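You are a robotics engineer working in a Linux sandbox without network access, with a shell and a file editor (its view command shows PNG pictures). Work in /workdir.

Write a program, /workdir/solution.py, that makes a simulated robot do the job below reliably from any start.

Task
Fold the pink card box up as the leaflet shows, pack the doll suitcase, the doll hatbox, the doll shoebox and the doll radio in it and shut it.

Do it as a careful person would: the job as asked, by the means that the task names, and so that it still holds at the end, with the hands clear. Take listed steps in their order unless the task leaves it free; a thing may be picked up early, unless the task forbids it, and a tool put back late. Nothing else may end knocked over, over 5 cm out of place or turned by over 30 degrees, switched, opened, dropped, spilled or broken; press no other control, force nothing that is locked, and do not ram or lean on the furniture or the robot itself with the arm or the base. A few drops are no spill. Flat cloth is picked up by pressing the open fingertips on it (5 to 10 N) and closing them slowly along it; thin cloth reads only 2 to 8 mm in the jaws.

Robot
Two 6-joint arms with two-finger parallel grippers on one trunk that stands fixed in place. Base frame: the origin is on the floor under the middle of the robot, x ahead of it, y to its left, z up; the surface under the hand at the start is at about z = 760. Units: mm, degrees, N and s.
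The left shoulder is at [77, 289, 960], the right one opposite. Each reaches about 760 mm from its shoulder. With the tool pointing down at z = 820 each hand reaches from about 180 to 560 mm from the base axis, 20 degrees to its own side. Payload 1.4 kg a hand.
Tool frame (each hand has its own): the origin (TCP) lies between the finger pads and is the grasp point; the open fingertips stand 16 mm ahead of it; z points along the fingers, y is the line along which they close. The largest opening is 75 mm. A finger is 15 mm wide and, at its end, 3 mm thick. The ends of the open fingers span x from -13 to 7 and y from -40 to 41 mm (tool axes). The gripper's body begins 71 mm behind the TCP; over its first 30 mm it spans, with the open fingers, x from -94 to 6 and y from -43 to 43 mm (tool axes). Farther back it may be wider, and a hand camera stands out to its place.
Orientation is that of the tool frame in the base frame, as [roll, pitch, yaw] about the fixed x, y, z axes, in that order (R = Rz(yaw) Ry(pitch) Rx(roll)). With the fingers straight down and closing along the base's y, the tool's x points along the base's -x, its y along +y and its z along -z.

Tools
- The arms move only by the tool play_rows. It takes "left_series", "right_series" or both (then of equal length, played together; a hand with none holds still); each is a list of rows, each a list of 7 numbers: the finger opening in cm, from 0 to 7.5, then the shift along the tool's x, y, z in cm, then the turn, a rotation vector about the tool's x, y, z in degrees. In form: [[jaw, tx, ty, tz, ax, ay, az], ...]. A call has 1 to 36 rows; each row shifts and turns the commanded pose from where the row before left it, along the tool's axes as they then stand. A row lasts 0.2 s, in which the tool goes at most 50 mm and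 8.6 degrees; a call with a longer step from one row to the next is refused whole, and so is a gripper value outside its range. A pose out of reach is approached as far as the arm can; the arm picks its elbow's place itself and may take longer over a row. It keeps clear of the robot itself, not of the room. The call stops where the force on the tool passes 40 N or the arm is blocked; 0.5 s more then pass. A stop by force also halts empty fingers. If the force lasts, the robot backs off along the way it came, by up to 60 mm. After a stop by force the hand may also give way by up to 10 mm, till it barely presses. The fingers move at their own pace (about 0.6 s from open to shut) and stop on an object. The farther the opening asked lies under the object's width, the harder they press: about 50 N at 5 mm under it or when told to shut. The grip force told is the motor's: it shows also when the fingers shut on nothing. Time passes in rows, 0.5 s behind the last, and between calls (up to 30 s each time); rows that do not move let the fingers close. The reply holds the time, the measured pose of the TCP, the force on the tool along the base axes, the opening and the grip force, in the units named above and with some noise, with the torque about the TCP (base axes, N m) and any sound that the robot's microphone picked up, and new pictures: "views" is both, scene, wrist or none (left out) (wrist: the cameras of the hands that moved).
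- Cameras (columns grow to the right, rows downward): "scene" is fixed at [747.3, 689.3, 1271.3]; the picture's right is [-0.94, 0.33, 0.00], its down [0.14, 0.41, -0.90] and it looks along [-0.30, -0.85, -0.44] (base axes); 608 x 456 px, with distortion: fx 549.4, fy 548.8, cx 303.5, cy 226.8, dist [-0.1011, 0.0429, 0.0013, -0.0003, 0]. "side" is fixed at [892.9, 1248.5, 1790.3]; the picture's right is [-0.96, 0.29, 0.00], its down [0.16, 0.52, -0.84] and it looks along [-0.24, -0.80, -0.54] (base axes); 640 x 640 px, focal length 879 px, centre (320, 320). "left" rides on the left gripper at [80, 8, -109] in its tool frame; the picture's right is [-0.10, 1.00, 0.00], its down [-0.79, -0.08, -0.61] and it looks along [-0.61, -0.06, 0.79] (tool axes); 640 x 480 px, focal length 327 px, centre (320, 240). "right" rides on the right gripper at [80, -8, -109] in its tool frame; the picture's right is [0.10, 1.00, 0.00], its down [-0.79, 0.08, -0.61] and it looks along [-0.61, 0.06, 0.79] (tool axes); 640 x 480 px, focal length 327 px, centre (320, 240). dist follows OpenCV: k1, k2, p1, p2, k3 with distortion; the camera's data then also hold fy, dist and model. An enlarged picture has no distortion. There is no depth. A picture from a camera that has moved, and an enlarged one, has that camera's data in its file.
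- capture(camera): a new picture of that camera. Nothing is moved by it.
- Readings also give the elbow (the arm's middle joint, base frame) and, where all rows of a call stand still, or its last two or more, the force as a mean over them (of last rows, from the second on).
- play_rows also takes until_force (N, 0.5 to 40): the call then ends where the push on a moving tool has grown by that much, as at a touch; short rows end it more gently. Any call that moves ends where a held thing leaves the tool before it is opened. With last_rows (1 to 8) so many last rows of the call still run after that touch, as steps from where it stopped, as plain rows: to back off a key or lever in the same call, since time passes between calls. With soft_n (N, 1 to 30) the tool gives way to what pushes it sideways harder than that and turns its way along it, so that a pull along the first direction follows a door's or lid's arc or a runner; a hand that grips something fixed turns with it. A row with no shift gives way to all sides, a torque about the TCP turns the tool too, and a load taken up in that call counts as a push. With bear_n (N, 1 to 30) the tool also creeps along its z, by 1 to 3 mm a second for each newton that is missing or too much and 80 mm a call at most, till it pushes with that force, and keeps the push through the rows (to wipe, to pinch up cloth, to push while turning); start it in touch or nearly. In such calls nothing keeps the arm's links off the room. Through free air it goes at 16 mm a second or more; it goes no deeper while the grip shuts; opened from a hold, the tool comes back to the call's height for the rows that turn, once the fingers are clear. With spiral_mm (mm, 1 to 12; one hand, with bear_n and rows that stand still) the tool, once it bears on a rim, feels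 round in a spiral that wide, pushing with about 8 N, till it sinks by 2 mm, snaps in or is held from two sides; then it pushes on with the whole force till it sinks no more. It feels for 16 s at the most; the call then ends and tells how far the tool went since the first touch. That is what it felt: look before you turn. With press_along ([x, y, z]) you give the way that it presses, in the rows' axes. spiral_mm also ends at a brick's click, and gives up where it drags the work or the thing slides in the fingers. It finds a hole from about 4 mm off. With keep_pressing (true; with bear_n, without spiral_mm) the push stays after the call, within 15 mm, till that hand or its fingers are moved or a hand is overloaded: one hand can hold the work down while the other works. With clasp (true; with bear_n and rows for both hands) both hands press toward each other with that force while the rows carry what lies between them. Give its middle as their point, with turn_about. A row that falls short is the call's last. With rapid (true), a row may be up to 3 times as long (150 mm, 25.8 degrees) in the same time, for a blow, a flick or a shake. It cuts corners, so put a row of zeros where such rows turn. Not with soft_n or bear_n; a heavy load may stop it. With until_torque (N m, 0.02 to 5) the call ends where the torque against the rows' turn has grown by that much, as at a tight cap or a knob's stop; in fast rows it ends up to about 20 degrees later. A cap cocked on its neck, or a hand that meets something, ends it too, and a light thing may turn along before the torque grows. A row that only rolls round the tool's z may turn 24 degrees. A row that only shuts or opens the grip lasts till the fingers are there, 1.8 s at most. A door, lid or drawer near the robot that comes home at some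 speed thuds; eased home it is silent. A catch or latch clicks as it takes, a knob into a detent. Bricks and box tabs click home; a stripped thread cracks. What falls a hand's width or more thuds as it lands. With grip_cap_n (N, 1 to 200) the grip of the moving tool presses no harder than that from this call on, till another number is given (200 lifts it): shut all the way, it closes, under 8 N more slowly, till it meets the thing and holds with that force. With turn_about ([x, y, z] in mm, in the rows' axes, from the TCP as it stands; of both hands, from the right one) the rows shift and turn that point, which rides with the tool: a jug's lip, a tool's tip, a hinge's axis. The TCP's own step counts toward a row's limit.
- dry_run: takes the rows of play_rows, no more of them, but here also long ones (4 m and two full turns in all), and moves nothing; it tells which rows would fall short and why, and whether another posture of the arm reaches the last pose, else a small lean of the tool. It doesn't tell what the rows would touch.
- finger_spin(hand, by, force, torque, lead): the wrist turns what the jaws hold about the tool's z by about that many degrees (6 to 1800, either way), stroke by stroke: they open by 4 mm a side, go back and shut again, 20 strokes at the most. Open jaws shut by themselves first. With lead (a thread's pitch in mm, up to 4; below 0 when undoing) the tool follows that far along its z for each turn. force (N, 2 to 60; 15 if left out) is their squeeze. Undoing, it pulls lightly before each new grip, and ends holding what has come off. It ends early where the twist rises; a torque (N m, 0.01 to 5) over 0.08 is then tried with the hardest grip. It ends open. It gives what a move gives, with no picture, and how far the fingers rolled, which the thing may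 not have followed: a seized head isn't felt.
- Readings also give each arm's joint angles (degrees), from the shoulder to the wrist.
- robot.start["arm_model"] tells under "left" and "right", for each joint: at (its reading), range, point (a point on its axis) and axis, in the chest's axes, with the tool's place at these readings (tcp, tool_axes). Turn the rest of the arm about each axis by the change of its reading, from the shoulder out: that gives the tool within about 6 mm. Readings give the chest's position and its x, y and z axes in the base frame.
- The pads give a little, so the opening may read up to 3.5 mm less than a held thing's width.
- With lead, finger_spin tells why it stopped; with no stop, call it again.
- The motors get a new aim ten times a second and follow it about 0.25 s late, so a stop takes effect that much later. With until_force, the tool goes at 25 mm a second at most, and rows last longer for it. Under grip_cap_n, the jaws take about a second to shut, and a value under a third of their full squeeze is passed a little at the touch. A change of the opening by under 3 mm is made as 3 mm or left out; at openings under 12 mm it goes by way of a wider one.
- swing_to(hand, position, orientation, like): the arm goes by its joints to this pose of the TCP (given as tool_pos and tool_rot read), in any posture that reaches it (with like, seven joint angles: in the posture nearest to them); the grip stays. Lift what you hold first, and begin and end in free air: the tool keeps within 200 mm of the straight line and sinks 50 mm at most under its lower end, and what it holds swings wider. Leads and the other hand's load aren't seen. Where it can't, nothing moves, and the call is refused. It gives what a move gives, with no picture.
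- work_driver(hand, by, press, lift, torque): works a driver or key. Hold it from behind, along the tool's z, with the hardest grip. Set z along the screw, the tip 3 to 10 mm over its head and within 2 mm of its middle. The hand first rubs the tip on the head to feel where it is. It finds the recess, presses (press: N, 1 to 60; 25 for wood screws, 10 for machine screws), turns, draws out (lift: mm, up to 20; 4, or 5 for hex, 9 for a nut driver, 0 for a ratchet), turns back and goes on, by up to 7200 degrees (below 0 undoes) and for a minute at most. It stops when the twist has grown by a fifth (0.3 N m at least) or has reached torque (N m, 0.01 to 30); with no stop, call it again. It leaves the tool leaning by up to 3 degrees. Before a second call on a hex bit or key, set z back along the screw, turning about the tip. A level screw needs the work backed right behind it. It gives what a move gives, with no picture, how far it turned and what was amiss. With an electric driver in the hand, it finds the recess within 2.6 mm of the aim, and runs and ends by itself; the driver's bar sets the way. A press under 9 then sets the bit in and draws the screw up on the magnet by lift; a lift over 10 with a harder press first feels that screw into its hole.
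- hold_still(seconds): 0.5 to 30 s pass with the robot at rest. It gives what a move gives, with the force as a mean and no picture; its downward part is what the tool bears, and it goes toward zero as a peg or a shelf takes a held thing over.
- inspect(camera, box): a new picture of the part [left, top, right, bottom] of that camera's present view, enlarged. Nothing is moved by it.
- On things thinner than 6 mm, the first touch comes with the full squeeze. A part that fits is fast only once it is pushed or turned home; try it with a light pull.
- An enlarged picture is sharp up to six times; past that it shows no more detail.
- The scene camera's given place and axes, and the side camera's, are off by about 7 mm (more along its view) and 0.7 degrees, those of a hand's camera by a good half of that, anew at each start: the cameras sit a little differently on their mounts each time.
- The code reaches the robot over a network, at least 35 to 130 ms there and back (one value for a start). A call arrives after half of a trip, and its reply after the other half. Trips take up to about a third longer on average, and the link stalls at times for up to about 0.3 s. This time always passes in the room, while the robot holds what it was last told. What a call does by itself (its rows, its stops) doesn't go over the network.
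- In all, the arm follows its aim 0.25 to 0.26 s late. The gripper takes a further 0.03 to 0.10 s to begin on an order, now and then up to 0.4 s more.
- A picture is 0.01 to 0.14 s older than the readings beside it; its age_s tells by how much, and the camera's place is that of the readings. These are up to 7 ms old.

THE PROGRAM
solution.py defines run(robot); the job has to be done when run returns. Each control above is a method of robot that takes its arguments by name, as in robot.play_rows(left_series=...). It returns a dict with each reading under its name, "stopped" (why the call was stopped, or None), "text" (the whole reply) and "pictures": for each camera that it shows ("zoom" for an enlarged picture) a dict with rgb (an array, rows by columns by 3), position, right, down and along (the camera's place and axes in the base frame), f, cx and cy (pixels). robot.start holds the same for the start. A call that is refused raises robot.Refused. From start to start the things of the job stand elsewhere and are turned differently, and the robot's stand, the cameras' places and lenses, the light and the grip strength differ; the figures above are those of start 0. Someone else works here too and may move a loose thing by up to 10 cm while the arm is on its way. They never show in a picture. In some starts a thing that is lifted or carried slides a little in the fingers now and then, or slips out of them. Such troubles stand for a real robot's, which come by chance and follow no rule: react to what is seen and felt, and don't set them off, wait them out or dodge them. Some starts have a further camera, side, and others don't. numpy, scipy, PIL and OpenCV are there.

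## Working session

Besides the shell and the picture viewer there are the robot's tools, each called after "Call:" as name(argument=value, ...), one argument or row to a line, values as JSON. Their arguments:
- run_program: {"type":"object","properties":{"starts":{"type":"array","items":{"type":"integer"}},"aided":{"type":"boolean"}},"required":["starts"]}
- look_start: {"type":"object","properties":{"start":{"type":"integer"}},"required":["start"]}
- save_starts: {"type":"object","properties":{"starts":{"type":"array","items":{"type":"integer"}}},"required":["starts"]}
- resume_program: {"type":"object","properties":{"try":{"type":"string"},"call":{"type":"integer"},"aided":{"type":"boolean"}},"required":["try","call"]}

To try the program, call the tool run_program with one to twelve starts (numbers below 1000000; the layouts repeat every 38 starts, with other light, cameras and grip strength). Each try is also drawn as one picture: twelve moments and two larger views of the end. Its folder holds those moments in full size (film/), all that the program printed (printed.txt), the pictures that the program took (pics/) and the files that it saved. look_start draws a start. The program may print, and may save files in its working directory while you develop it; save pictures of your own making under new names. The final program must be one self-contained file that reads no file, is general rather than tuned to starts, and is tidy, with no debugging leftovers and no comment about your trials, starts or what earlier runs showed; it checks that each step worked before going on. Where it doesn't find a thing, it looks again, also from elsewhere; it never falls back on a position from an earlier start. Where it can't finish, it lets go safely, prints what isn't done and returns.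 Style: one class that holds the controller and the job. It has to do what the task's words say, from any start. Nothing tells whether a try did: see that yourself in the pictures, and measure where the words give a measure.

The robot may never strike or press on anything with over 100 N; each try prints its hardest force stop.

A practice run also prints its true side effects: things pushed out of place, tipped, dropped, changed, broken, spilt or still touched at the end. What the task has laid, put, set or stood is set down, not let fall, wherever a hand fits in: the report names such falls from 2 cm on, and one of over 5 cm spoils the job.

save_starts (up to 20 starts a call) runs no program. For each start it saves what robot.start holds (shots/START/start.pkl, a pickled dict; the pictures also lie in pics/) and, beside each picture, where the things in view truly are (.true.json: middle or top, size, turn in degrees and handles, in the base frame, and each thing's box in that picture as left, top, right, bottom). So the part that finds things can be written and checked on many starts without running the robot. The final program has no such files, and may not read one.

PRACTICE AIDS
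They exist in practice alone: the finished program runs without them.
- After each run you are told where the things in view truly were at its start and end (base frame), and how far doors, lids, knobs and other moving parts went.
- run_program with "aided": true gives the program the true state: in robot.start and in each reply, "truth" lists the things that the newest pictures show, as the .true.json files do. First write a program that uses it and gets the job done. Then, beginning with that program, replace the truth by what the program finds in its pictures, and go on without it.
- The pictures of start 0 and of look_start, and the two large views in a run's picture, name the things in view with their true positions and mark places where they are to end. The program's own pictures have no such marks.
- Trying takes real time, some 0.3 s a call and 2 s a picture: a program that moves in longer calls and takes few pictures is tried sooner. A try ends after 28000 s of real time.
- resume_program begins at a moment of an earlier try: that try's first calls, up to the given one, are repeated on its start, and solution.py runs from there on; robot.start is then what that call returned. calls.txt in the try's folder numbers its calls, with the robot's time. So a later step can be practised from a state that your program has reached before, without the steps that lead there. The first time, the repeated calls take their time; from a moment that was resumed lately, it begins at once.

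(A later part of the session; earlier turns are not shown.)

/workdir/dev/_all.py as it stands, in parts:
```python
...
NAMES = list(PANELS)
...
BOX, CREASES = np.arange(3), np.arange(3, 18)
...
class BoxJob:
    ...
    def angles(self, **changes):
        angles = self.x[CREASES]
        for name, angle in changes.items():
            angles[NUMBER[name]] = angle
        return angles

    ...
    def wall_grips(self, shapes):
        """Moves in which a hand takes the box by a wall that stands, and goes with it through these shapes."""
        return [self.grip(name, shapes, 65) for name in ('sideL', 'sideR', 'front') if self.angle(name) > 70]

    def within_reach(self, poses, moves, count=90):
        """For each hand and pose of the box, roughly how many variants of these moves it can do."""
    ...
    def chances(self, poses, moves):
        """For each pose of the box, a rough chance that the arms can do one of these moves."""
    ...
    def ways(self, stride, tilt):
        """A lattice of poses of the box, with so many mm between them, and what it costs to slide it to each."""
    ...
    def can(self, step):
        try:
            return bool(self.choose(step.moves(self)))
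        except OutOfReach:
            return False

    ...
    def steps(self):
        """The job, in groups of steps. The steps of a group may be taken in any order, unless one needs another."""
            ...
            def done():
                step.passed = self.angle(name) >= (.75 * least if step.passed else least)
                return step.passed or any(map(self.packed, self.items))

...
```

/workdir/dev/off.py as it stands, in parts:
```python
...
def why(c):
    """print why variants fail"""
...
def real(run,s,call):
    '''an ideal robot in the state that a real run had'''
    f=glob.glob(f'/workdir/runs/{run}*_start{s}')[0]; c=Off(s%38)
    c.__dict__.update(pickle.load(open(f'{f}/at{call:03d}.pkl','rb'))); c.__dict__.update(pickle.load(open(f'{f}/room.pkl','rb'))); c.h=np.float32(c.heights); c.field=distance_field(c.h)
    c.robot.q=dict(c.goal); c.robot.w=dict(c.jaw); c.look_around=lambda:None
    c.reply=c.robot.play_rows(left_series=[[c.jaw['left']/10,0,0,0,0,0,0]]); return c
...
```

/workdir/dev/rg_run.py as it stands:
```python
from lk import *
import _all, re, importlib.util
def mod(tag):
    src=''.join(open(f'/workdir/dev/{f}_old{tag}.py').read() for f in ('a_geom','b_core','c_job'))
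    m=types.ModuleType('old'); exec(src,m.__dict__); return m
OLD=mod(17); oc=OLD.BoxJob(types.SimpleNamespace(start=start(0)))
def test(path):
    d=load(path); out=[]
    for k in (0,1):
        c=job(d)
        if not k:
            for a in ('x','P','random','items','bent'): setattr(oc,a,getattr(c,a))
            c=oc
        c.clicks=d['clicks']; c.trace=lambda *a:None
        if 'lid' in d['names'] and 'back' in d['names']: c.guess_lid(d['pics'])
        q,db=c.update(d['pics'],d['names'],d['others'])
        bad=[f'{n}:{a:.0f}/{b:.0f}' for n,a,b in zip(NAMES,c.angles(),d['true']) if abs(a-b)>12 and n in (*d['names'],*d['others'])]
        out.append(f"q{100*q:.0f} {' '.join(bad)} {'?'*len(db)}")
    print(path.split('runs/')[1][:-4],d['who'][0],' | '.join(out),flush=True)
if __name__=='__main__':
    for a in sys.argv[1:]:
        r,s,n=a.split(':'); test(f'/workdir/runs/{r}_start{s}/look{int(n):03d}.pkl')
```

View /workdir/m1.png

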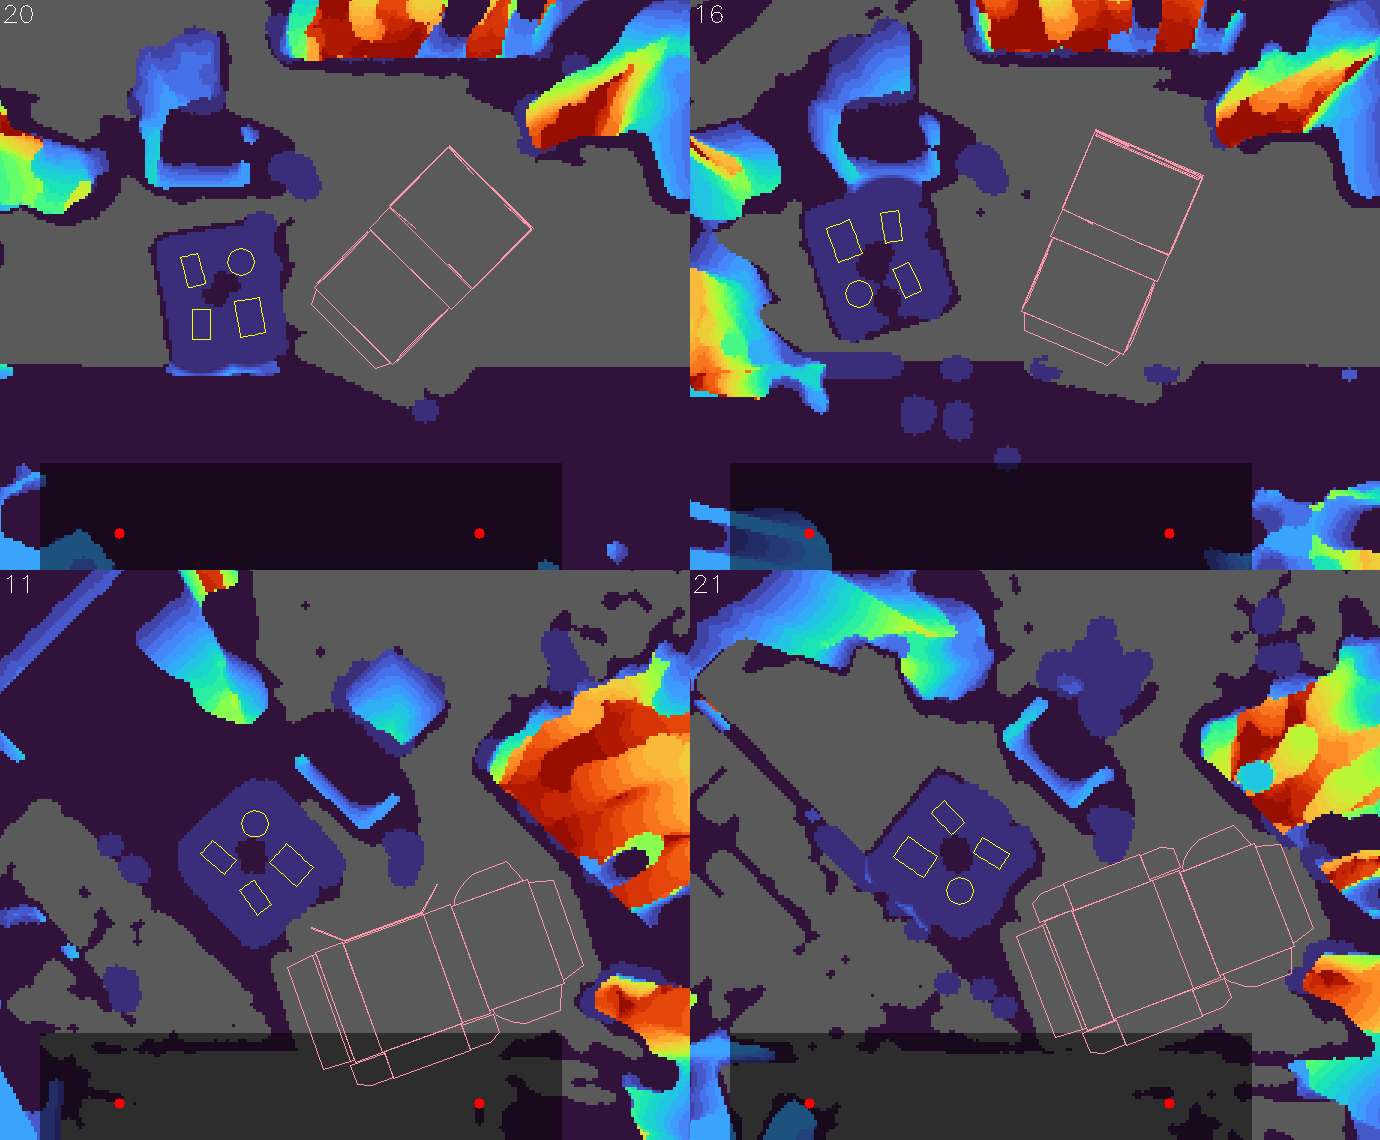

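```bash
cd /workdir/dev; pkill -f rg_run.py; cat lib.py | head -30; cat > t1.py <<'E'
from off import *
import resource
run,s,call=sys.argv[1],int(sys.argv[2]),int(sys.argv[3])
c=real(run,s,call); print(c.x[BOX], dict(zip(NAMES,c.angles().round())))
groups=c.steps()
left=[[st for st in g if not st.done()] for g in groups]; left=[g for g in left if g]
left=[g for g in left if 'front wall' not in [s.name for s in g]]
print([[s.name for s in g] for g in left])
for stride,tilt in ((18.,7),(9.,7)):
    t=time.time(); poses,cost=c.ways(stride,tilt); ok=cost.ravel()<900
    print(stride,'reachable',ok.sum(),np.isfinite(cost).sum(),time.time()-t, 'rss',resource.getrusage(0).ru_maxrss//1024)
    if ok.sum(): print(poses[ok].min(0),poses[ok].max(0))
    ch=c.chances(poses[ok][:1500],left[0][0].moves(c)); print('chance',np.sort(ch)[-5:], poses[ok][:1500][np.argsort(ch)[-3:]])
print(c.within_reach(c.x[None,BOX],c.wall_grips([]),40))
why(c)
for st in left[0]: print(st.name,c.can(st))
E
python t1.py 081 58 843 2>&1 | cut -c1-250 | tail -40
```

```text
import sys,types,numpy as np,pickle,cv2,os
from util import start,truth,montage,loadpic,glob
src=''.join(open('/workdir/src/'+f).read() for f in ('a_geom.py','b_core.py','c_job.py','d_dev.py') if os.path.exists('/workdir/src/'+f))
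if open("/workdir/dev/_all.py").read()!=src: open("/workdir/dev/_all.py","w").write(src)
from _all import *
def fake(s):
    d=start(s); d['truth']=list(truth(s).values())
    return Dev(types.SimpleNamespace(start=d,Refused=KeyError))
[ 586.4 -267.7 1125.3] {'base': np.float64(0.0), 'front': np.float64(90.0), 'top': np.float64(-1.0), 'inner': np.float64(1.0), 'back': np.float64(0.0), 'lid': np.float64(0.0), 'flap': np.float64(53.0), 'sideR': np.float64(90.0), 'earR': np.float64(93
[['back wall'], ['suitcase', 'hatbox', 'shoebox', 'radio'], ['lid']]
18.0 reachable 10016 10160 2.2790517807006836 rss 354
[ 171.1 -585.8 1125.3] [ 738.9  -24.5 1475.3]
chance [0.4 0.4 0.5 0.5 0.5] [[ 359.9  -75.1 1265.3]
 [ 359.9  -93.1 1265.3]
 [ 359.9 -111.1 1265.3]]
9.0 reachable 46047 47698 11.081299781799316 rss 1210
[ 266.6 -442.1 1125.3] [ 729.7  -48.1 1480.3]
chance [0.4 0.4 0.4 0.4 0.4] [[ 368.9 -164.7 1260.3]
 [ 368.9 -155.7 1260.3]
 [ 359.9 -120.1 1265.3]]
{'left': array([0.]), 'right': array([16.])}
  opt left 0 reach 0 / 2500 best []
     room per key [ 76.  66.  66.  44.  17. -10. -38. -48.]
  opt right 0 reach 175 / 2500 best []
     key 5 {'flap': (12.6, 0.2)}
     key 6 {'flap': (1.5, 0.0)}
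     key 7 {'lid': (8.0, 0.3), 'flap': (-3.9, 0.0)}
  opt left 0 reach 0 / 2500 best []
     room per key [ 76.  67.  68.  56.  20. -12. -44. -55.]
  opt right 0 reach 19 / 2500 best []
     key 1 {'room': (28.0, 0.32), 'suitcase': (19.8, 0.42)}
     key 3 {'flap': (8.1, 0.32)}
     key 4 {'flap': (-2.6, 0.0)}
     key 5 {'lid': (4.0, 0.05), 'flap': (-12.6, 0.0)}
     key 6 {'lid': (-4.8, 0.0), 'flap': (-4.0, 0.0)}
     key 7 {'lid': (-3.5, 0.0), 'flap': (7.6, 0.11)}
back wall False
```

```bash
cd /workdir/dev; sed -n 180,245p ../runs/081_start58/log.txt | cut -c1-230; grep -n "look " ../runs/081_start58/log.txt | tail -12 | cut -c1-200
```

```text
488 l steer tip [ -0.9 -56.4  56.5] err [0.2 8.7 6.5] F [-0.4  0.   4.7] w 57.4 top=59 t=756/1398
      share 0.8508517453465776
490 l steer tip [  1.2 -55.3  35.8] err [ 2.3  6.7 -1.6] F [ 0.  -1.2  3.3] w 50.8 front=88 top=94 inner=12 earR=92 earL=94 t=758/1400
      share 0.8163417421207846
492 l roll_front tip [  4.8 -54.7   5.2] err [ 5.9  1.4 -2.6] F [ 1.2 -4.9  5.4] w 34.3 front=89 top=97 inner=50 earR=90 earL=91 t=761/1405
494 l seat_tabs tip [  1.2 -57.3   7.2] err [ 2.3  2.2 -9.6] F [-1.   1.4 -2.8] w 34.3  t=762/1408
      pinch 8.4
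499 l seat_tabs tip [  8.7 -70.6   1.3] err [ 5.9 -3.1 -7.2] F [-0.7 -1.4 21.7] w 9.1 front=90 top=77 inner=104 earL=90 t=768/1421
501 l seat_tabs tip [  3.9 -67.3   7.1] err [-4.7  3.2  5.7] F [-2.2  2.7  0.4] w 9.1  t=770/1429
504 l lead tip [  1.4 -67.8  22.9] err [1.4 0.6 1.1] F [ 2.2 -3.6  0.3] w 15.0 inner=102 t=773/1434
      miss [-1.4 -0.6 -1.1]
   !! 508 ['heard: click, click']
508 l seat_tabs tip [ 10.  -70.3   2.7] err [  8.3  -1.7 -22.2] F [-1.9  0.6 16.4] w 9.8 top=80 inner=100 t=778/1444
510 l seat_tabs tip [  6.1 -67.8   7.3] err [-3.9  2.5  4.6] F [ 2.3 -7.1  0.3] w 9.8  t=780/1447
513 l seat_tabs tip [  2.6 -65.9  56.8] err [ 0. -0.  0.] F [-0.3  0.7 -0.7] w 28.7 inner=99 t=784/1454
TROUBLE the left arm would fall short: row 12 (row 12: the arm can't take that pose from this posture; short by 6.0 mm and 0.0 degrees; no clear posture reaches the last pose from here; it does with the tool turned by [-14.0, -1.0
514 l withdraw tip [  2.6 -65.9  56.8] err [ 0. -0.  0.] F [-0.3  0.7 -0.7] w 28.7  t=784/1454
516 r withdraw tip [-2.5 35.3  5.5] err [-1.4 -3.1  4.2] F [-0.9 -0.2  2.3] w 0.0  t=786/1456
518 r withdraw tip [ 4.6 44.7 87.2] err [ 3.  -2.7  0.2] F [-1.2 -0.6 -0.5] w 0.0  t=789/1459
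   look 27 n4 q36  off [0.1 1.1 0.9] top:-1/80 inner:0/99 
ADVANCE call 522 ['wingL ajar', 'wingR ajar', 'flap ajar']
      STEP wingL ajar
      STEP wingR ajar
      STEP flap ajar
      STEP wingL ajar
      STEP wingR ajar
      STEP flap ajar
      STEP wingL ajar
      STEP wingR ajar
      STEP flap ajar
   slide from [ 393.9 -182.2  544.3] to [ 463.  -331.4  714.3] tilt 7 in 18
   chose right q [10.8 45.9 83.1 49.6 92.  94.7] lean 1 at [-96.4   8.5  35. ] hold None 1s
TROUBLE the left arm would fall short: row 1 (row 1: the arm can't take that pose from this posture; short by 7.0 mm and 1.0 degrees; another posture of the arm reaches the last pose)
524 l withdraw tip [  2.4 -66.2  56.8] err [0. 0. 0.] F [0.2 0.1 0. ] w 28.7  t=789/1510
   look 28 n4 q36  off [0.1 1.1 0.9] top:-1/80 inner:0/99 
ADVANCE call 528 ['wingL ajar', 'wingR ajar', 'flap ajar']
      STEP wingL ajar
      STEP wingR ajar
      STEP flap ajar
      STEP wingL ajar
      STEP wingR ajar
      STEP flap ajar
      STEP wingL ajar
      STEP wingR ajar
      STEP flap ajar
   slide from [ 393.8 -182.3  544.3] to [ 620.5 -178.   804.3] tilt 7 in 10
   chose right q [ 11.4  44.8  84.9  45.2  64.3 -83.9] lean 27 at [-96.3   9.1  35. ] hold None 0s
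TROUBLE the left arm would fall short: row 1 (row 1: the arm can't take that pose from this posture; short by 7.0 mm and 1.0 degrees; another posture of the arm reaches the last pose)
530 l withdraw tip [  2.4 -66.2  56.8] err [ 0. -0.  0.] F [0.2 0.1 0. ] w 28.7  t=789/1556
   look 29 n4 q36  off [0.1 1.2 0.9] top:-1/80 inner:0/99 
ADVANCE call 534 ['wingL ajar', 'wingR ajar', 'flap ajar']
      STEP wingL ajar
      STEP wingR ajar
      STEP flap ajar
      STEP wingL ajar
      STEP wingR ajar
      STEP flap ajar
      STEP wingL ajar
      STEP wingR ajar
      STEP flap ajar
   slide from [ 393.9 -182.2  544.3] to [ 620.6 -214.   804.3] tilt 7 in 10
   chose right q [  7.9  11.2 141.2  23.3  54.4 -87.4] lean 37 at [96.7 19.2 35. ] hold None 0s
   !! 540 ["left hand out of reach, approached as far as the arm can: row 2 (row 2: the arm can't take that pose from this posture; short by 9"]
      RESYNC left [ 63.7  98.2 -75.4   6.2  17.3  57.7] [0.2, 0.4, 1.4]
      RESYNC None [ 0.   0.6 -0.5  0.   0.   0.2] [-0.5, 0.8, 0.9]
   look 30 n4 q23  off [0.1 1.2 0.9] top:-1/80 inner:0/99 
330:   look 43 n4 q36  off [0.2 0.  0.8] top:-1/80 inner:1/99 
341:   look 44 n4 q36  off [ 0.6 -0.3  0.9] top:-1/80 inner:1/99 wingL:8/8 
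345:   look 45 n4 q37  off [ 0.5 -0.2  0.9] top:-1/80 inner:1/99 
356:   look 46 n3 q39  off [ 0.7 -0.1 -0. ] top:-1/80 inner:1/99 wingL:97/97 
361:   look 47 n4 q37  off [ 0.7 -0.2 -0.1] top:-1/80 inner:1/99 
388:   look 48 n3 q38  off [ 0.7 -0.2 -0.1] top:-1/80 inner:1/99 flap:54/54 
399:   look 49 n4 q37  off [ 0.6 -0.4 -0.2] top:-1/80 inner:1/99 
405:   look 50 n4 q34  off [ 0.6 -0.4 -0.1] top:-1/80 inner:1/99 
411:   look 51 n4 q37  off [ 0.6 -0.3 -0.1] top:-1/80 inner:1/99 
417:   look 52 n4 q34  off [ 0.6 -0.3 -0.1] top:-1/80 inner:1/99 
423:   look 53 n4 q33  off [ 0.7 -0.3 -0.1] top:-1/80 inner:1/99 
429:   look 54 n4 q32  off [ 0.6 -0.3 -0.1] top:-1/80 inner:1/99 
```

```bash
cd /workdir/src; sed -n 420,884p b_core.py
```

```text
        self.P[which, which] += np.square(spread)

    # ------------------------------------------------------------ keeping clear

    def card_gaps(self, centres, radii, frames, skip):
        """The least distance of balls from the table and from each panel."""
        gaps = {'table': (centres[..., 2] - radii).min(-1)}
        columns, radii = np.moveaxis(centres, -1, 0).astype(np.float32, 'C'), np.float32(radii)
        for k, name in enumerate(NAMES):
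            if name not in skip:
                corners = PANELS[name][3] @ frames[0][k][:, :2].T + frames[1][k]
                middle, half = np.float32([(corners.max(0) + corners.min(0)) / 2, np.ptp(corners, axis=0) / 2 + 3])
                beyond = reduce(np.maximum, [abs(columns[i] - middle[i]) - half[i] for i in range(3)]) - radii
                near = beyond < 20
                beyond[near] = panel_gap(frames, name, centres[near]) - np.broadcast_to(radii, near.shape)[near]
                gaps[name] = beyond.min(-1)
        return gaps

    def item_gap(self, name, points):
        """About how far points of the base frame are from an item."""
        pose, size = self.items[name], np.array(ITEMS[name][0])
        x, y, z = np.moveaxis(abs((points - [*pose[:2], TABLE + pose[3] + size[2] / 2]) @ about(Z, pose[2])), -1, 0)
        beside = np.hypot(x, y) - size[0] / 2 if name == 'hatbox' else np.maximum(x - size[0] / 2, y - size[1] / 2)
        return np.maximum(beside, z - size[2] / 2)

    def room_gaps(self, points):
        """Distance of points of the base frame from the things around and the items that are still to be packed."""
        loose = [self.item_gap(name, points).clip(0) for name in self.items if not self.packed(name)]
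        return reduce(np.minimum, loose, self.field[cells(points)])

    def gaps(self, hand, q, opening, frames=None, skip=(), other=None):
        """The arm's least distance from the table, the card, the things around and the other arm."""
        centres, radii = self.arm_balls(hand, q, opening)
        fingers, radii = radii == 0, radii + LOOSE
        gaps = self.card_gaps(centres, radii, frames or panel_frames(self.angles()), skip)
        axes, origin = self.box_frame()
        world = centres @ axes.T + origin
        around = self.field[cells(world)] - radii
        gaps['room'] = around[..., ~fingers if 'low things' in skip else slice(None)].min(-1)
        low = world[..., 2] - radii < TABLE + 60
        for name in self.items.keys() - set(skip):
            gaps[name] = np.full(low.shape, 35.)
            gaps[name][low] = self.item_gap(name, world[low]) - np.broadcast_to(radii, low.shape)[low]
            gaps[name] = gaps[name].min(-1)
        if 'arm' not in skip:
            other = (self.reading(OTHER[hand]), self.jaw[OTHER[hand]]) if other is None else other
            gaps['arm'] = self.apart(hand, q, opening, *other)
        return gaps

    def apart(self, hand, q, opening, other_q, other_opening):
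        """The least distance between the arms."""
        (mine, radii), (theirs, _) = self.arm_balls(hand, q, opening), self.arm_balls(OTHER[hand], other_q, other_opening)
        big = (radii > 0) | (np.arange(len(radii)) % 9 == 0)
        mine, theirs, radii = np.float32(mine[..., big, :]), np.float32(theirs[..., big, :]), np.float32(radii + LOOSE)[big]
        squares = (mine ** 2).sum(-1)[..., None] + (theirs ** 2).sum(-1)[..., None, :] - 2 * mine @ np.swapaxes(theirs, -1, -2)
        return (np.sqrt(np.maximum(squares, 0)) - radii[:, None] - radii).min((-1, -2))

    def beam_gap(self, hand, q):
        """The arm's least distance from the robot's beam."""
        centres, radii = self.arm_balls(hand, q, 0)
        centres = in_room(self.x[None, BOX], centres)[0]
        return (np.linalg.norm(centres - np.clip(centres, *BEAM), axis=-1) - radii).min(-1)

    def clearance(self, hand, q, opening, **options):
        return np.min(list(self.gaps(hand, q, opening, **options).values()), 0)

    def raised(self, hand, q, opening, other):
        """Joint readings straight above these, as far up as it takes to get well clear."""
        place, axes = self.tool(hand, q)
        above, room = self.joints(hand, place + np.outer(range(0, 71, 10), Z), axes[None].repeat(8, 0))
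        above[0], room[0] = q, 9
        clear = self.clearance(hand, above, opening, other=other)
        return above[(np.cumprod((room > 4) & (clear > min(clear[0] - 2, 8))) * (99 + np.minimum(clear, 30) - .2 * np.arange(8))).argmax()]

    def way_between(self, hand, start, end, opening, margin, other, tries):
        """Joint readings of a free way from start to end, through as few stops as can be found."""
        def free(a, b):
            q = np.linspace(a, b, int(abs(b - a).max() / 2.5) + 2)
            ease = np.minimum(abs(q - start).max(1) / 2 + ends[0], abs(q - end).max(1) / 2 + ends[1])
            return (self.clearance(hand, q, opening, other=other) >= np.minimum(margin, ease)).all()

        ends = self.clearance(hand, np.array([start, end]), opening, other=other) - 1
        if free(start, end):
            return [end]
        trees = [[[start]], [[end]]]
        for count in range(tries):
            tree, facing = trees[count % 2], trees[1 - count % 2]
            branch = tree[self.random.integers(len(tree))]
            stop = branch[-1] + self.random.random() * .5 * (facing[0][0] - branch[-1]) + \
                self.random.random() * (self.random.normal(size=6) * [10, 8, 12, 20, 20, 30] - [0, 15, 0, 0, 0, 0])
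            stop = np.clip(stop, LIMITS[:, 0] + 6, LIMITS[:, 1] - 6)
            if inverse(hand, *forward(hand, stop))[1] < 3 or abs(inverse(hand, *forward(hand, stop))[0] - stop).max() > .1 \
                    or not free(branch[-1], stop):
                continue
            tree.append(branch + [stop])
            for rest in sorted(facing, key=lambda b: len(b) * 30 + abs(b[-1] - stop).max())[:3]:
                if free(stop, rest[-1]):
                    way = tree[-1] + rest[::-1]
                    return (way[::-1] if count % 2 else way)[1:]
        return None

    # ------------------------------------------------------------ moving

    def rows(self, hand, goals, jaws, extra):
        """Rows that lead the joints through these readings, with an allowance for their friction, and each row's goal."""
        rows, numbers, last, (old_place, old_axes) = [], [], self.goal[hand], self.aim[hand]
        for i, (goal, jaw) in enumerate(zip(goals, jaws)):
            order = goal + self.drag[hand] * np.clip((goal - last) / .06, -1, 1) + extra[i]
            place, axes = forward(hand, np.clip(order, *(LIMITS + [1, -1]).T))
            swing = turn_of(old_axes.T @ axes)
            count = int(max(np.linalg.norm(place - old_place) / 48, np.linalg.norm(swing) / 8.4)) + 1
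            for j in range(count):
                shift = (old_axes @ turn(swing * j / count)).T @ (place - old_place) / count
                rows.append([float(v) for v in (np.clip(jaw, 0, 75) / 10, *shift / 10, *swing / count)])
            numbers += [i] * count
            last, old_place, old_axes = goal, place, axes
        return rows, numbers

    def play(self, hand, goals, jaws, extra=0., resumes=3):
        """Moves a hand as far as its rows are in reach. It goes on if card merely slips out between open fingers."""
        jaws, extra = np.broadcast_to(jaws, len(goals)), np.broadcast_to(extra, (len(goals), 6))
        rows, numbers = self.rows(hand, goals, jaws, extra)
        for first in range(0, len(rows), 36):
            part = rows[first:first + 36]
            short = re.search(r'fall short: rows? (\d+).*', self.robot.dry_run(**{hand + '_series': part})['text'])
            part = part[:int(short[1]) - 1] if short else part
            if part and not self.send(hand, part):
                slip = re.search(r'row (\d+).*left the tool', self.reply['stopped'])
                done = slip and numbers[first + min(int(slip[1]), len(part)) - 1]
                if not (slip and resumes and jaws[done] > 3):
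                    raise Stopped(f"the {hand} arm was stopped: {self.reply['stopped']}")
                if self.hold and self.hold.hand != hand:
                    self.pin(self.hold, self.hold.press)
                return self.play(hand, goals[done:], jaws[done:], extra[done:], resumes - 1)
            if short:
                self.stay(hand)
                raise Stopped(f'the {hand} arm would {short[0]}')
        self.goal[hand] = goals[-1]

    def send(self, hand, rows, **options):
        """Plays rows and tells whether they ran to their end."""
        self.reply = self.robot.play_rows(**{hand + '_series': rows}, **options)
        self.clicks += self.reply['text'].count('click')
        for row in np.array(rows):
            place, axes = self.aim[hand]
            self.aim[hand], self.jaw[hand] = (place + 10 * axes @ row[1:4], axes @ turn(row[4:])), 10 * row[0]
        return self.heed_stop()

    def heed_stop(self):
        """After a stop, both hands rest where they have got to. Tells whether the last move ran to its end."""
        for hand in SIDE if self.reply['stopped'] else ():
            self.stay(hand)
            self.aim[hand] = forward(hand, self.reading(hand))
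        return not self.reply['stopped']

    def stay(self, hand):
        """Takes the pose that a hand has got to as its goal, with no push, and gives its place."""
        self.goal[hand], self.force[hand] = self.reading(hand), 0 * Z
        return self.tool(hand)[0]

    def clamp(self, hand, jaw, force=200):
        """Moves the fingers alone, and gives the opening that they come to."""
        for _ in range(3):
            if self.send(hand, [[float(jaw) / 10, 0, 0, 0, 0, 0, 0]] * 2, grip_cap_n=force):
                break
        return self.opening(hand)

    def travel(self, hand, way, jaw):
        """Takes a hand through free air, by way of these joint readings. Its fingers move once they are clear."""
        stops, goals = [self.reading(hand), *way], []
        for a, b in zip(stops[:-1], stops[1:]):
            if goals and np.array_equal(a, b):
                continue
            places, axes = forward(hand, np.linspace(a, b, 9))
            length = np.linalg.norm(np.diff(places, axis=0), axis=1).max() * 8
            swing = np.linalg.norm(turn_of(np.swapaxes(axes[:-1], 1, 2) @ axes[1:]), axis=1).max() * 8
            count = int(max(length / 34, swing / 6)) + 2
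            share = np.linspace(0, 1, count + 1)[1:, None]
            goals += list(a + (b - a) * (share - .1 * sin(360 * share)))
        clear = np.min([self.clearance(hand, np.array(goals), opening) for opening in np.linspace(jaw, self.jaw[hand], 3)], 0)
        self.play(hand, goals, np.where(np.arange(len(goals)) < np.argmax(clear >= min(clear.max(), 10)), self.jaw[hand], jaw))
        if shift_by(hand, goals[-1], self.reading(hand) - goals[-1]) > 9:
            self.aim_anew(hand)

    def aim_anew(self, hand):
        """Sends a hand to its goal by its pose, since rows that fall a little short leave its aim off unnoticed."""
        place, axes = forward(hand, self.goal[hand])
        self.trace('RESYNC', hand, self.reading(hand) - self.goal[hand], self.reply[OTHER[hand] + '_contact_force'])
        with suppress(self.robot.Refused):
            self.reply = self.robot.swing_to(hand=hand, position=place.tolist(), like=np.insert(self.goal[hand], 2, 0).tolist(),
                                             orientation=Rotation.from_matrix(axes).as_euler('xyz', degrees=True).tolist())
            self.aim[hand] = place, axes
            self.trace('RESYNC', self.reply['stopped'], self.reading(hand) - self.goal[hand], self.reply[OTHER[hand] + '_contact_force'])
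            self.heed_stop()

    def push(self, hand, q, force, tip=(0, 0, 15)):
        """What to add to joint readings so that a point of the tool pushes with a force (box frame)."""
        place, axes = forward(hand, q)
        lever = jacobian(hand, q, (place + axes @ np.array(tip, float))[..., None, :])
        return np.degrees(apply(lever, np.asarray(force, float) @ self.arm_frame(hand)[0]) / STIFFNESS)

    def follow(self, hand, places, axes=None, jaws=None, forces=0., tip=(0, 0, 15), step=4):
        """Leads the tool through poses of the box frame, while a point of it pushes with these forces."""
        places = np.reshape(places, (-1, 3))
        last = (*self.tool(hand, self.goal[hand]), self.jaw[hand], self.force[hand])
        keys = zip(places, np.broadcast_to(last[1] if axes is None else axes, (len(places), 3, 3)),
                   np.broadcast_to(last[2] if jaws is None else jaws, len(places)), np.broadcast_to(forces, places.shape))
        path = []
        for key in keys:
            swing = turn_of(key[1] @ last[1].T)
            length = max(np.linalg.norm(key[0] - last[0]), 1.5 * np.linalg.norm(swing), abs(key[2] - last[2]) / 2)
            for u in np.linspace(0, 1, int(max(length / step, np.linalg.norm(key[3] - last[3]) / 4)) + 2)[1:]:
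                path.append([turn(u * swing) @ last[1] if i == 1 else last[i] + u * (key[i] - last[i]) for i in range(4)])
            last = key
        places, axes, jaws, forces = map(np.array, zip(*path))
        goals = self.joints(hand, places, axes)[0]
        extra = self.push(hand, goals, forces, tip)
        self.play(hand, goals, jaws, extra * GIVE / np.maximum(shift_by(hand, goals, extra), GIVE)[:, None])
        self.force[hand] = forces[-1]

    def leans(self, most=60, count=6000):
        """Random tool axes that lean from straight down by no more than so much."""
        lean, bearing = most * np.sqrt(self.random.random(count)), self.random.uniform(0, 360, count)
        return turn(np.c_[cos(bearing), sin(bearing), 0 * lean] * lean[:, None]) @ \
            about(Z, self.random.uniform(0, 360, count)) @ DOWN

    # ------------------------------------------------------------ looking around

    def lookouts(self, hand, low, high, steep, count=60000):
        """Random joint readings with the fingers between two corners (box frame) and the camera looking down at
        least so steeply; and the camera's axes and place at each."""
        axes = self.leans(70, count)
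        places = self.random.uniform(low, high, (count, 3))
        q, room = self.joints(hand, places, axes)
        eyes, axes = places + axes @ MOUNT[hand][1], axes @ MOUNT[hand][0]
        good = (room > 7) & (axes[:, 2, 2] < -sin(steep)) & (q[:, 1] > -40)
        return q[good], axes[good], eyes[good]

    @staticmethod
    def in_sight(axes, eyes, points):
        """For each of a hand camera's poses, which points lie in the part of its picture that the hand leaves free."""
        x, y, z = np.moveaxis((points - eyes[:, None]) @ axes, -1, 0)
        return (abs(x) < .9 * z) & (y > -.68 * z) & (y < .12 * z)

    def outlooks(self, count):
        """Takes each hand to places high above the table, and then out of the fixed cameras' way. Names the camera
        that is ready each time."""
        ground = np.array([(x, y, z) for x in range(-450, 451, 50) for y in range(-300, 451, 50) for z in (0, 150)], float)
        worth = np.exp(-(ground[:, :2] ** 2).sum(1) / 450 ** 2) * (in_room(self.x[None, BOX], ground)[0, :, 0] > 150)
        for hand in ('right', 'left'):
            self.bring({OTHER[hand]: (PARK, 75)})
            q, axes, eyes = (part[:800] for part in self.lookouts(hand, (-450, -450, 335), (450, 450, 390), 45))
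            sight = self.in_sight(axes, eyes, ground) * (self.clearance(hand, q, 75) > 12)[:, None]
            fresh = np.minimum(.2 + 2 * self.in_sight(axes, eyes, card_points(self.shape())).mean(1), 1)
            for _ in range(count):
                best = (sight @ worth * fresh * np.exp(-np.linalg.norm(q - self.reading(hand), axis=1) / 250)).argmax()
                worth *= 1 - .25 * sight[best]
                fresh *= 1 - np.exp(-((eyes - eyes[best]) ** 2).sum(1) / 90 ** 2)
                self.bring({hand: (q[best], 75)})
                yield hand
        self.bring({'left': (PARK, 75)})
        yield from self.fixed

    def survey(self, count):
        return [self.shoot(name) for name in self.outlooks(count)]

    def tiles(self, name):
        """Enlarged pictures of what a camera sees of the table around the box."""
        view = self.view(self.shoot(name))
        size, near = np.array(view.free.shape[::-1]) // (3 if name in SIDE else 4), np.linalg.norm(GROUND[..., :2] - self.x[:2], axis=-1) < 400
        near &= (lookup(view, view.free, GROUND) > .99) & (GROUND[..., 0] > BEAM[1, 0])
        corners, counts = np.unique(project(view.picture, (GROUND[near] - view.eye) @ view.axes) // size * size, axis=0, return_counts=True)
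        return (self.shoot(name, [*corner, *corner + size]) for corner in corners[counts > 150])

    def calibrate(self, hand, count=4):
        """Looks at the blank from several sides and from near by, so that the estimate learns the arm's errors."""
        q, axes, eyes = self.lookouts(hand, (-170, -140, 70), (170, 140, 150), 35)
        q = q[self.in_sight(axes, eyes, card_points(self.shape())[::5]).mean(1) > .45][:200]
        q = q[self.clearance(hand, q, 75) > 30]
        apart = np.full(len(q), 1e3) - np.linalg.norm(q - self.reading(hand), axis=1)
        for _ in range(min(count, len(q))):
            best = apart.argmax()
            apart = np.minimum(apart, np.linalg.norm((q - q[best]) * [2, 1.5, 1, 1, 1.5, .6], axis=1))
            self.bring({hand: (q[best], 75)}, margin=25)
            self.trace('calibrated', hand, round(self.study(self.shoot(hand), 2)))

    def look_around(self):
        """Finds the blank, the items and what stands around them, and learns the errors of arms and cameras."""
        first = [self.develop(name, picture) for name, picture in self.reply['pictures'].items()]
        self.fixed = {picture['name']: picture for picture in first if picture['name'] in FIXED}
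        self.x[BOX] = self.find_box(first)[0][0]
        for hand in SIDE:
            self.travel(hand, [np.r_[self.reading(hand)[0], PARK[1:]]], 75)
        for count in (7, 9):
            pictures = self.survey(count)
            poses, area = self.find_box(pictures)
            if area < 1e5:
                continue
            for hand in SIDE:
                self.study_fingers(hand, pictures)
            if self.settle(poses, pictures) and self.find_items(ITEMS, pictures):
                break
        else:
            raise GivenUp("the blank or an item isn't to be seen")
        self.home = np.mean([pose[:2] for pose in self.items.values()], 0)
        self.map_room(pictures, self.find_wires(tile for name in self.outlooks(3) for tile in self.tiles(name)))
        for hand in SIDE:
            self.calibrate(hand)
            self.bring({hand: (PARK, 75)})

    def card_shown(self, picture):
        marks = self.edge_marks(picture, self.x, 10, self.arm_mask(picture, self.x))
        return len(marks['sought']) if marks else 0

    def close_up(self, name):
        """An enlarged picture of the box from a fixed camera."""
        picture = self.fixed[name]
        axes, eye = self.camera(picture, self.x)
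        pixels, size = project(picture, (card_points(self.shape()) - eye) @ axes), np.array(picture['rgb'].shape[1::-1])
        half = np.minimum(max((np.ptp(pixels, axis=0) / 2 + 35) / [4, 3]) * np.array([4, 3]), size / 2)
        middle = np.clip((pixels.min(0) + pixels.max(0)) / 2, half, size - half)
        return self.shoot(name, [*middle - half, *middle + half])

    def edge_view(self, picture):
        """A view with the card's edges, and the pixels that show neither card nor an item. Glare tells nothing."""
        view = self.view(picture)
        distance = np.percentile(np.linalg.norm(card_points(self.shape()) - self.camera(picture, self.x)[1], axis=1), 15)
        slack = round(np.clip((HSL if picture['name'] in SIDE else FSL) * picture['f'] / distance, 1, 12))
        card = card_colour(view.image)
        glare = (picture['rgb'][..., 0] > WHITE) & ~card
        view.free &= grown(glare, 3, -3 - slack) == 0
        for name, pose in self.items.items():
            view.free &= card | (grown(silhouette(view, item_points(name, pose), np.zeros(48)), 3) == 0)
        return varied(weighed(view, 2 * card - 1 + glare, self.box_frame()[1], 4), edges=card_edges(view.image, slack), slack=slack,
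                      bare=(view.free & ~glare) * (1 - grown(card, 3 * slack, -2 * slack)))

    def locate(self, views, panels):
        """Takes the pose near the old one at which the views bear out some panels best, and tells how well they do."""
        angles = self.angles()
        poses = np.array([self.x[BOX], climb(lambda pose: self.card_cover(views, pose, angles), self.x[BOX], [16, 16, 8], 3)[1]])
        for spread in (4, 2):
            poses = np.r_[poses, poses.repeat(6 * spread, 0) + self.random.normal(size=(12 * spread, 3)) * [spread, spread, spread / 3]]
            scores, counts = support(views, poses, np.tile(angles, (len(poses), 1)), panels)
            best = (scores + (8 + .03 * counts[0]) * (np.arange(len(poses)) == 0)).argmax()
            poses = poses[[0, scores.argmax()]]
        if best:
            self.shift_box(poses[1])
            self.doubt(BOX, [4, 4, 1.5])
        return scores[best] / (counts[best] + 20)

    def scan(self, views, names, inertia):
        """Takes the angles of some creases that the views bear out best, if that is by more than the inertia.
        Tells by how much they beat quite different ones."""
        creases, unexplained = [NUMBER[name] for name in names], []
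        panels, (least, most), old = CARRIED[:, creases].any(1), SWINGS[creases].T, self.angles()
        reach = np.where([name in ('back', 'lid') for name in names], 30, 360)
        least = np.maximum(least, old[creases] - reach)
        most = np.minimum(np.where([name in self.bent for name in names], most, 30), old[creases] + reach)
        for view in views:
            _, at, _, _, seen = edge_pixels(view.picture, *self.camera(view.picture, self.x), self.shape(), EDGES, view.free)
            taken, at = np.zeros(view.free.shape), at[seen & ~panels[EDGES[:, 0].astype(int)]].astype(int)
            taken[at[:, 1], at[:, 0]] = 1
            unexplained.append(varied(view, free=view.free & (grown(taken, view.slack + 2) == 0)))
        tried, scores = np.zeros((0, len(NAMES))), np.zeros(0)
        for spread in (0, 7, 3) if len(names) > 1 else (0,):
            if spread:
                angles = tried[np.argsort(-scores)[:20]].repeat(15, 0)
                angles[:, creases] = np.clip(angles[:, creases] + self.random.normal(0, spread, (300, len(names))), least, most)
            else:
                shares = np.array(list(product(np.linspace(0, 1, (60, 24, 10)[len(names) - 1]), repeat=len(names))))
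                angles = np.tile(old, (len(shares) + 1, 1))
                angles[1:, creases] = least + shares * (most - least)
            tried = np.r_[tried, angles]
            scores = np.r_[scores, support(unexplained, np.tile(self.x[BOX], (len(angles), 1)), angles, panels)[0]]
        best = (scores + inertia * np.exp(-((tried - old) ** 2).sum(1) / 12 ** 2) + (np.arange(len(tried)) == 0)).argmax()
        if best:
            self.forget(CREASES[creases], 4)
        self.x[CREASES] = tried[best]
        return scores[best] - scores[abs(tried - tried[best]).max(1) > 20].max(initial=-99)

    def update(self, pictures, names, others):
        """Fits the box's pose and the named creases to pictures, and other creases that clearly differ. Tells how
        well the pictures bear out the whole, and which creases are in doubt or come as a surprise."""
        views, creases, old = [self.edge_view(picture) for picture in pictures], [NUMBER[name] for name in names], self.angles()
        self.doubt(BOX, [1, 1, .4])
        self.doubt(CREASES[[NUMBER[name] for name in others]], 1)
        self.forget(CREASES[creases], 4)
        self.locate(views, ~CARRIED[:, creases].any(1))
        if len(names) > 1:
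            self.scan(views, names, WEAK)
        margins = self.margins = {name: self.scan(views, [name], WEAK if {*names} & {*carriers(name)} else STRONG) for name in NAMES if name in (*names, *others)}
        quality = self.quality = self.locate(views, CARRIED[:, 0] | True)
        for picture in pictures:
            self.study(picture)
        doubtful = [name for name, k in zip(names, CREASES[creases]) if margins[name] < 5 or self.P[k, k] > 2 ** 2]
        return quality, doubtful or [name for name in others if name not in names and abs(self.angles() - old)[NUMBER[name]] > 20][:2]

    def idle_hands(self):
        """The hands that press on nothing."""
        return [hand for hand in SIDE if np.linalg.norm(self.force[hand]) < 3]

    def snapshots(self):
        """Pictures from the fixed cameras and the idle hands."""
        return [self.close_up(name) for name in self.fixed] + [self.shoot(hand) for hand in self.idle_hands()]

    def vantage(self, names, pictures):
        """A picture from a new place, where a free hand sees best how some creases stand."""
        panels = CARRIED[:, [NUMBER[name] for name in names]].any(1)
        rows, best = EDGES[panels[EDGES[:, 0].astype(int)]], (0,)
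        points = card_points(self.shape())[panels[CARD[:, 0].astype(int)]]
        points = points[::len(points) // 8 + 1]
        for picture in {picture['name']: picture for picture in pictures if picture['name'] in SIDE}.values():
            hand, other = picture['name'], OTHER[picture['name']]
            q, axes, eyes = self.lookouts(hand, points.mean(0) + [-200, -200, 90], points.mean(0) + [200, 200, 220], 30)
            centres, radii = self.arm_balls(other, self.reading(other), self.opening(other))
            rays = unit(points - eyes[:, None])[:, :, None]
            hidden = (np.linalg.norm(np.cross(centres[radii > 0] - eyes[:, None, None], rays), axis=-1) < radii[radii > 0] + 10).any(-1)
            merit = (self.in_sight(axes, eyes, points) & ~hidden).mean(1) ** 2 * np.exp(-np.linalg.norm(q - self.reading(hand), axis=1) / 200)
            for old in pictures:
                merit *= 1 - np.exp(-((eyes - self.camera(old, self.x)[1]) ** 2).sum(1) / 80 ** 2)
            keep = np.argsort(-merit)[:100]
            keep = keep[self.clearance(hand, q[keep], self.jaw[hand]) > 25]
            (_, at, _, across, seen), (_, moved, *_) = (
                edge_pixels(picture, axes[keep], eyes[keep], self.shape(**{name: self.angle(name) + step for name in names}), rows,
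                            np.ones(picture['rgb'].shape[:2], bool)) for step in (0, 1))
            merit = merit[keep] * (seen * np.minimum(abs(((moved - at) * across).sum(-1)), 1.2)).sum(1)
            if merit.max(initial=0) > best[0]:
                best = merit.max(), hand, q[keep[merit.argmax()]]
        if not best[0]:
            self.unpin()
            return self.survey(1) if len(self.idle_hands()) == 2 else []
        self.bring({best[1]: (best[2], self.jaw[best[1]])})
        return [self.shoot(best[1])]

    def guess_lid(self, pictures):
        """Takes the lid to stand as the card's outline in pictures suggests."""
        views, flap = [self.edge_view(picture) for picture in pictures], self.angle('flap') if self.angle('flap') < 75 else 55
        states = [self.angles(back=back, lid=lid, flap=88 if lid > 75 else flap)
                  for back, lid in ((0, 0), (30, 2), (45, 20), (50, 42), (68, 55), (88, 62), (88, 78), (88, 93))]
        self.x[CREASES] = max(states, key=lambda angles: climb(lambda pose: self.card_cover(views, pose, angles), self.x[BOX], [6, 6, 3], 0)[0])

    def look(self, **expected):
        """Brings the estimate up to date, after a step that should have left some creases at these angles. Where
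        the pictures leave a doubt, more are taken from elsewhere."""
        self.x[CREASES] = self.angles(**expected)
        fast = ('front', 'top', 'inner', 'earL', 'earR', 'sideL', 'sideR') * (self.clicks > 1)
        fast += ('rearL', 'rearR', 'wingL', 'wingR', 'flap') * any(map(self.packed, self.items))
        names, others = [name for name in expected if name not in fast], [name for name in NAMES[1:] if name not in fast]
        pictures, before, quality = self.snapshots(), self.supposing(), 1
        for count, least in enumerate((.2, .1, 0, 0)):
            self.x, self.P, self.items = before.x.copy(), before.P.copy(), dict(before.items)
            if count > 1 and quality < 0:
                self.shift_box(max(self.find_box(pictures)[0], key=lambda pose: (count == 2) * cos(pose[2] - self.x[2])))
                self.forget(BOX, [6, 6, 2])
            if 'lid' in names:
                self.guess_lid(pictures)
            quality, doubtful = self.update(pictures, names, others)
            if quality > least and (not doubtful or count > 1):
                return
            if quality > least:
                pictures += self.vantage(doubtful, pictures)
            elif count < 3:
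                self.unpin()
                pictures += self.survey(1 + count)
        raise Trouble("the box isn't to be made out")
```

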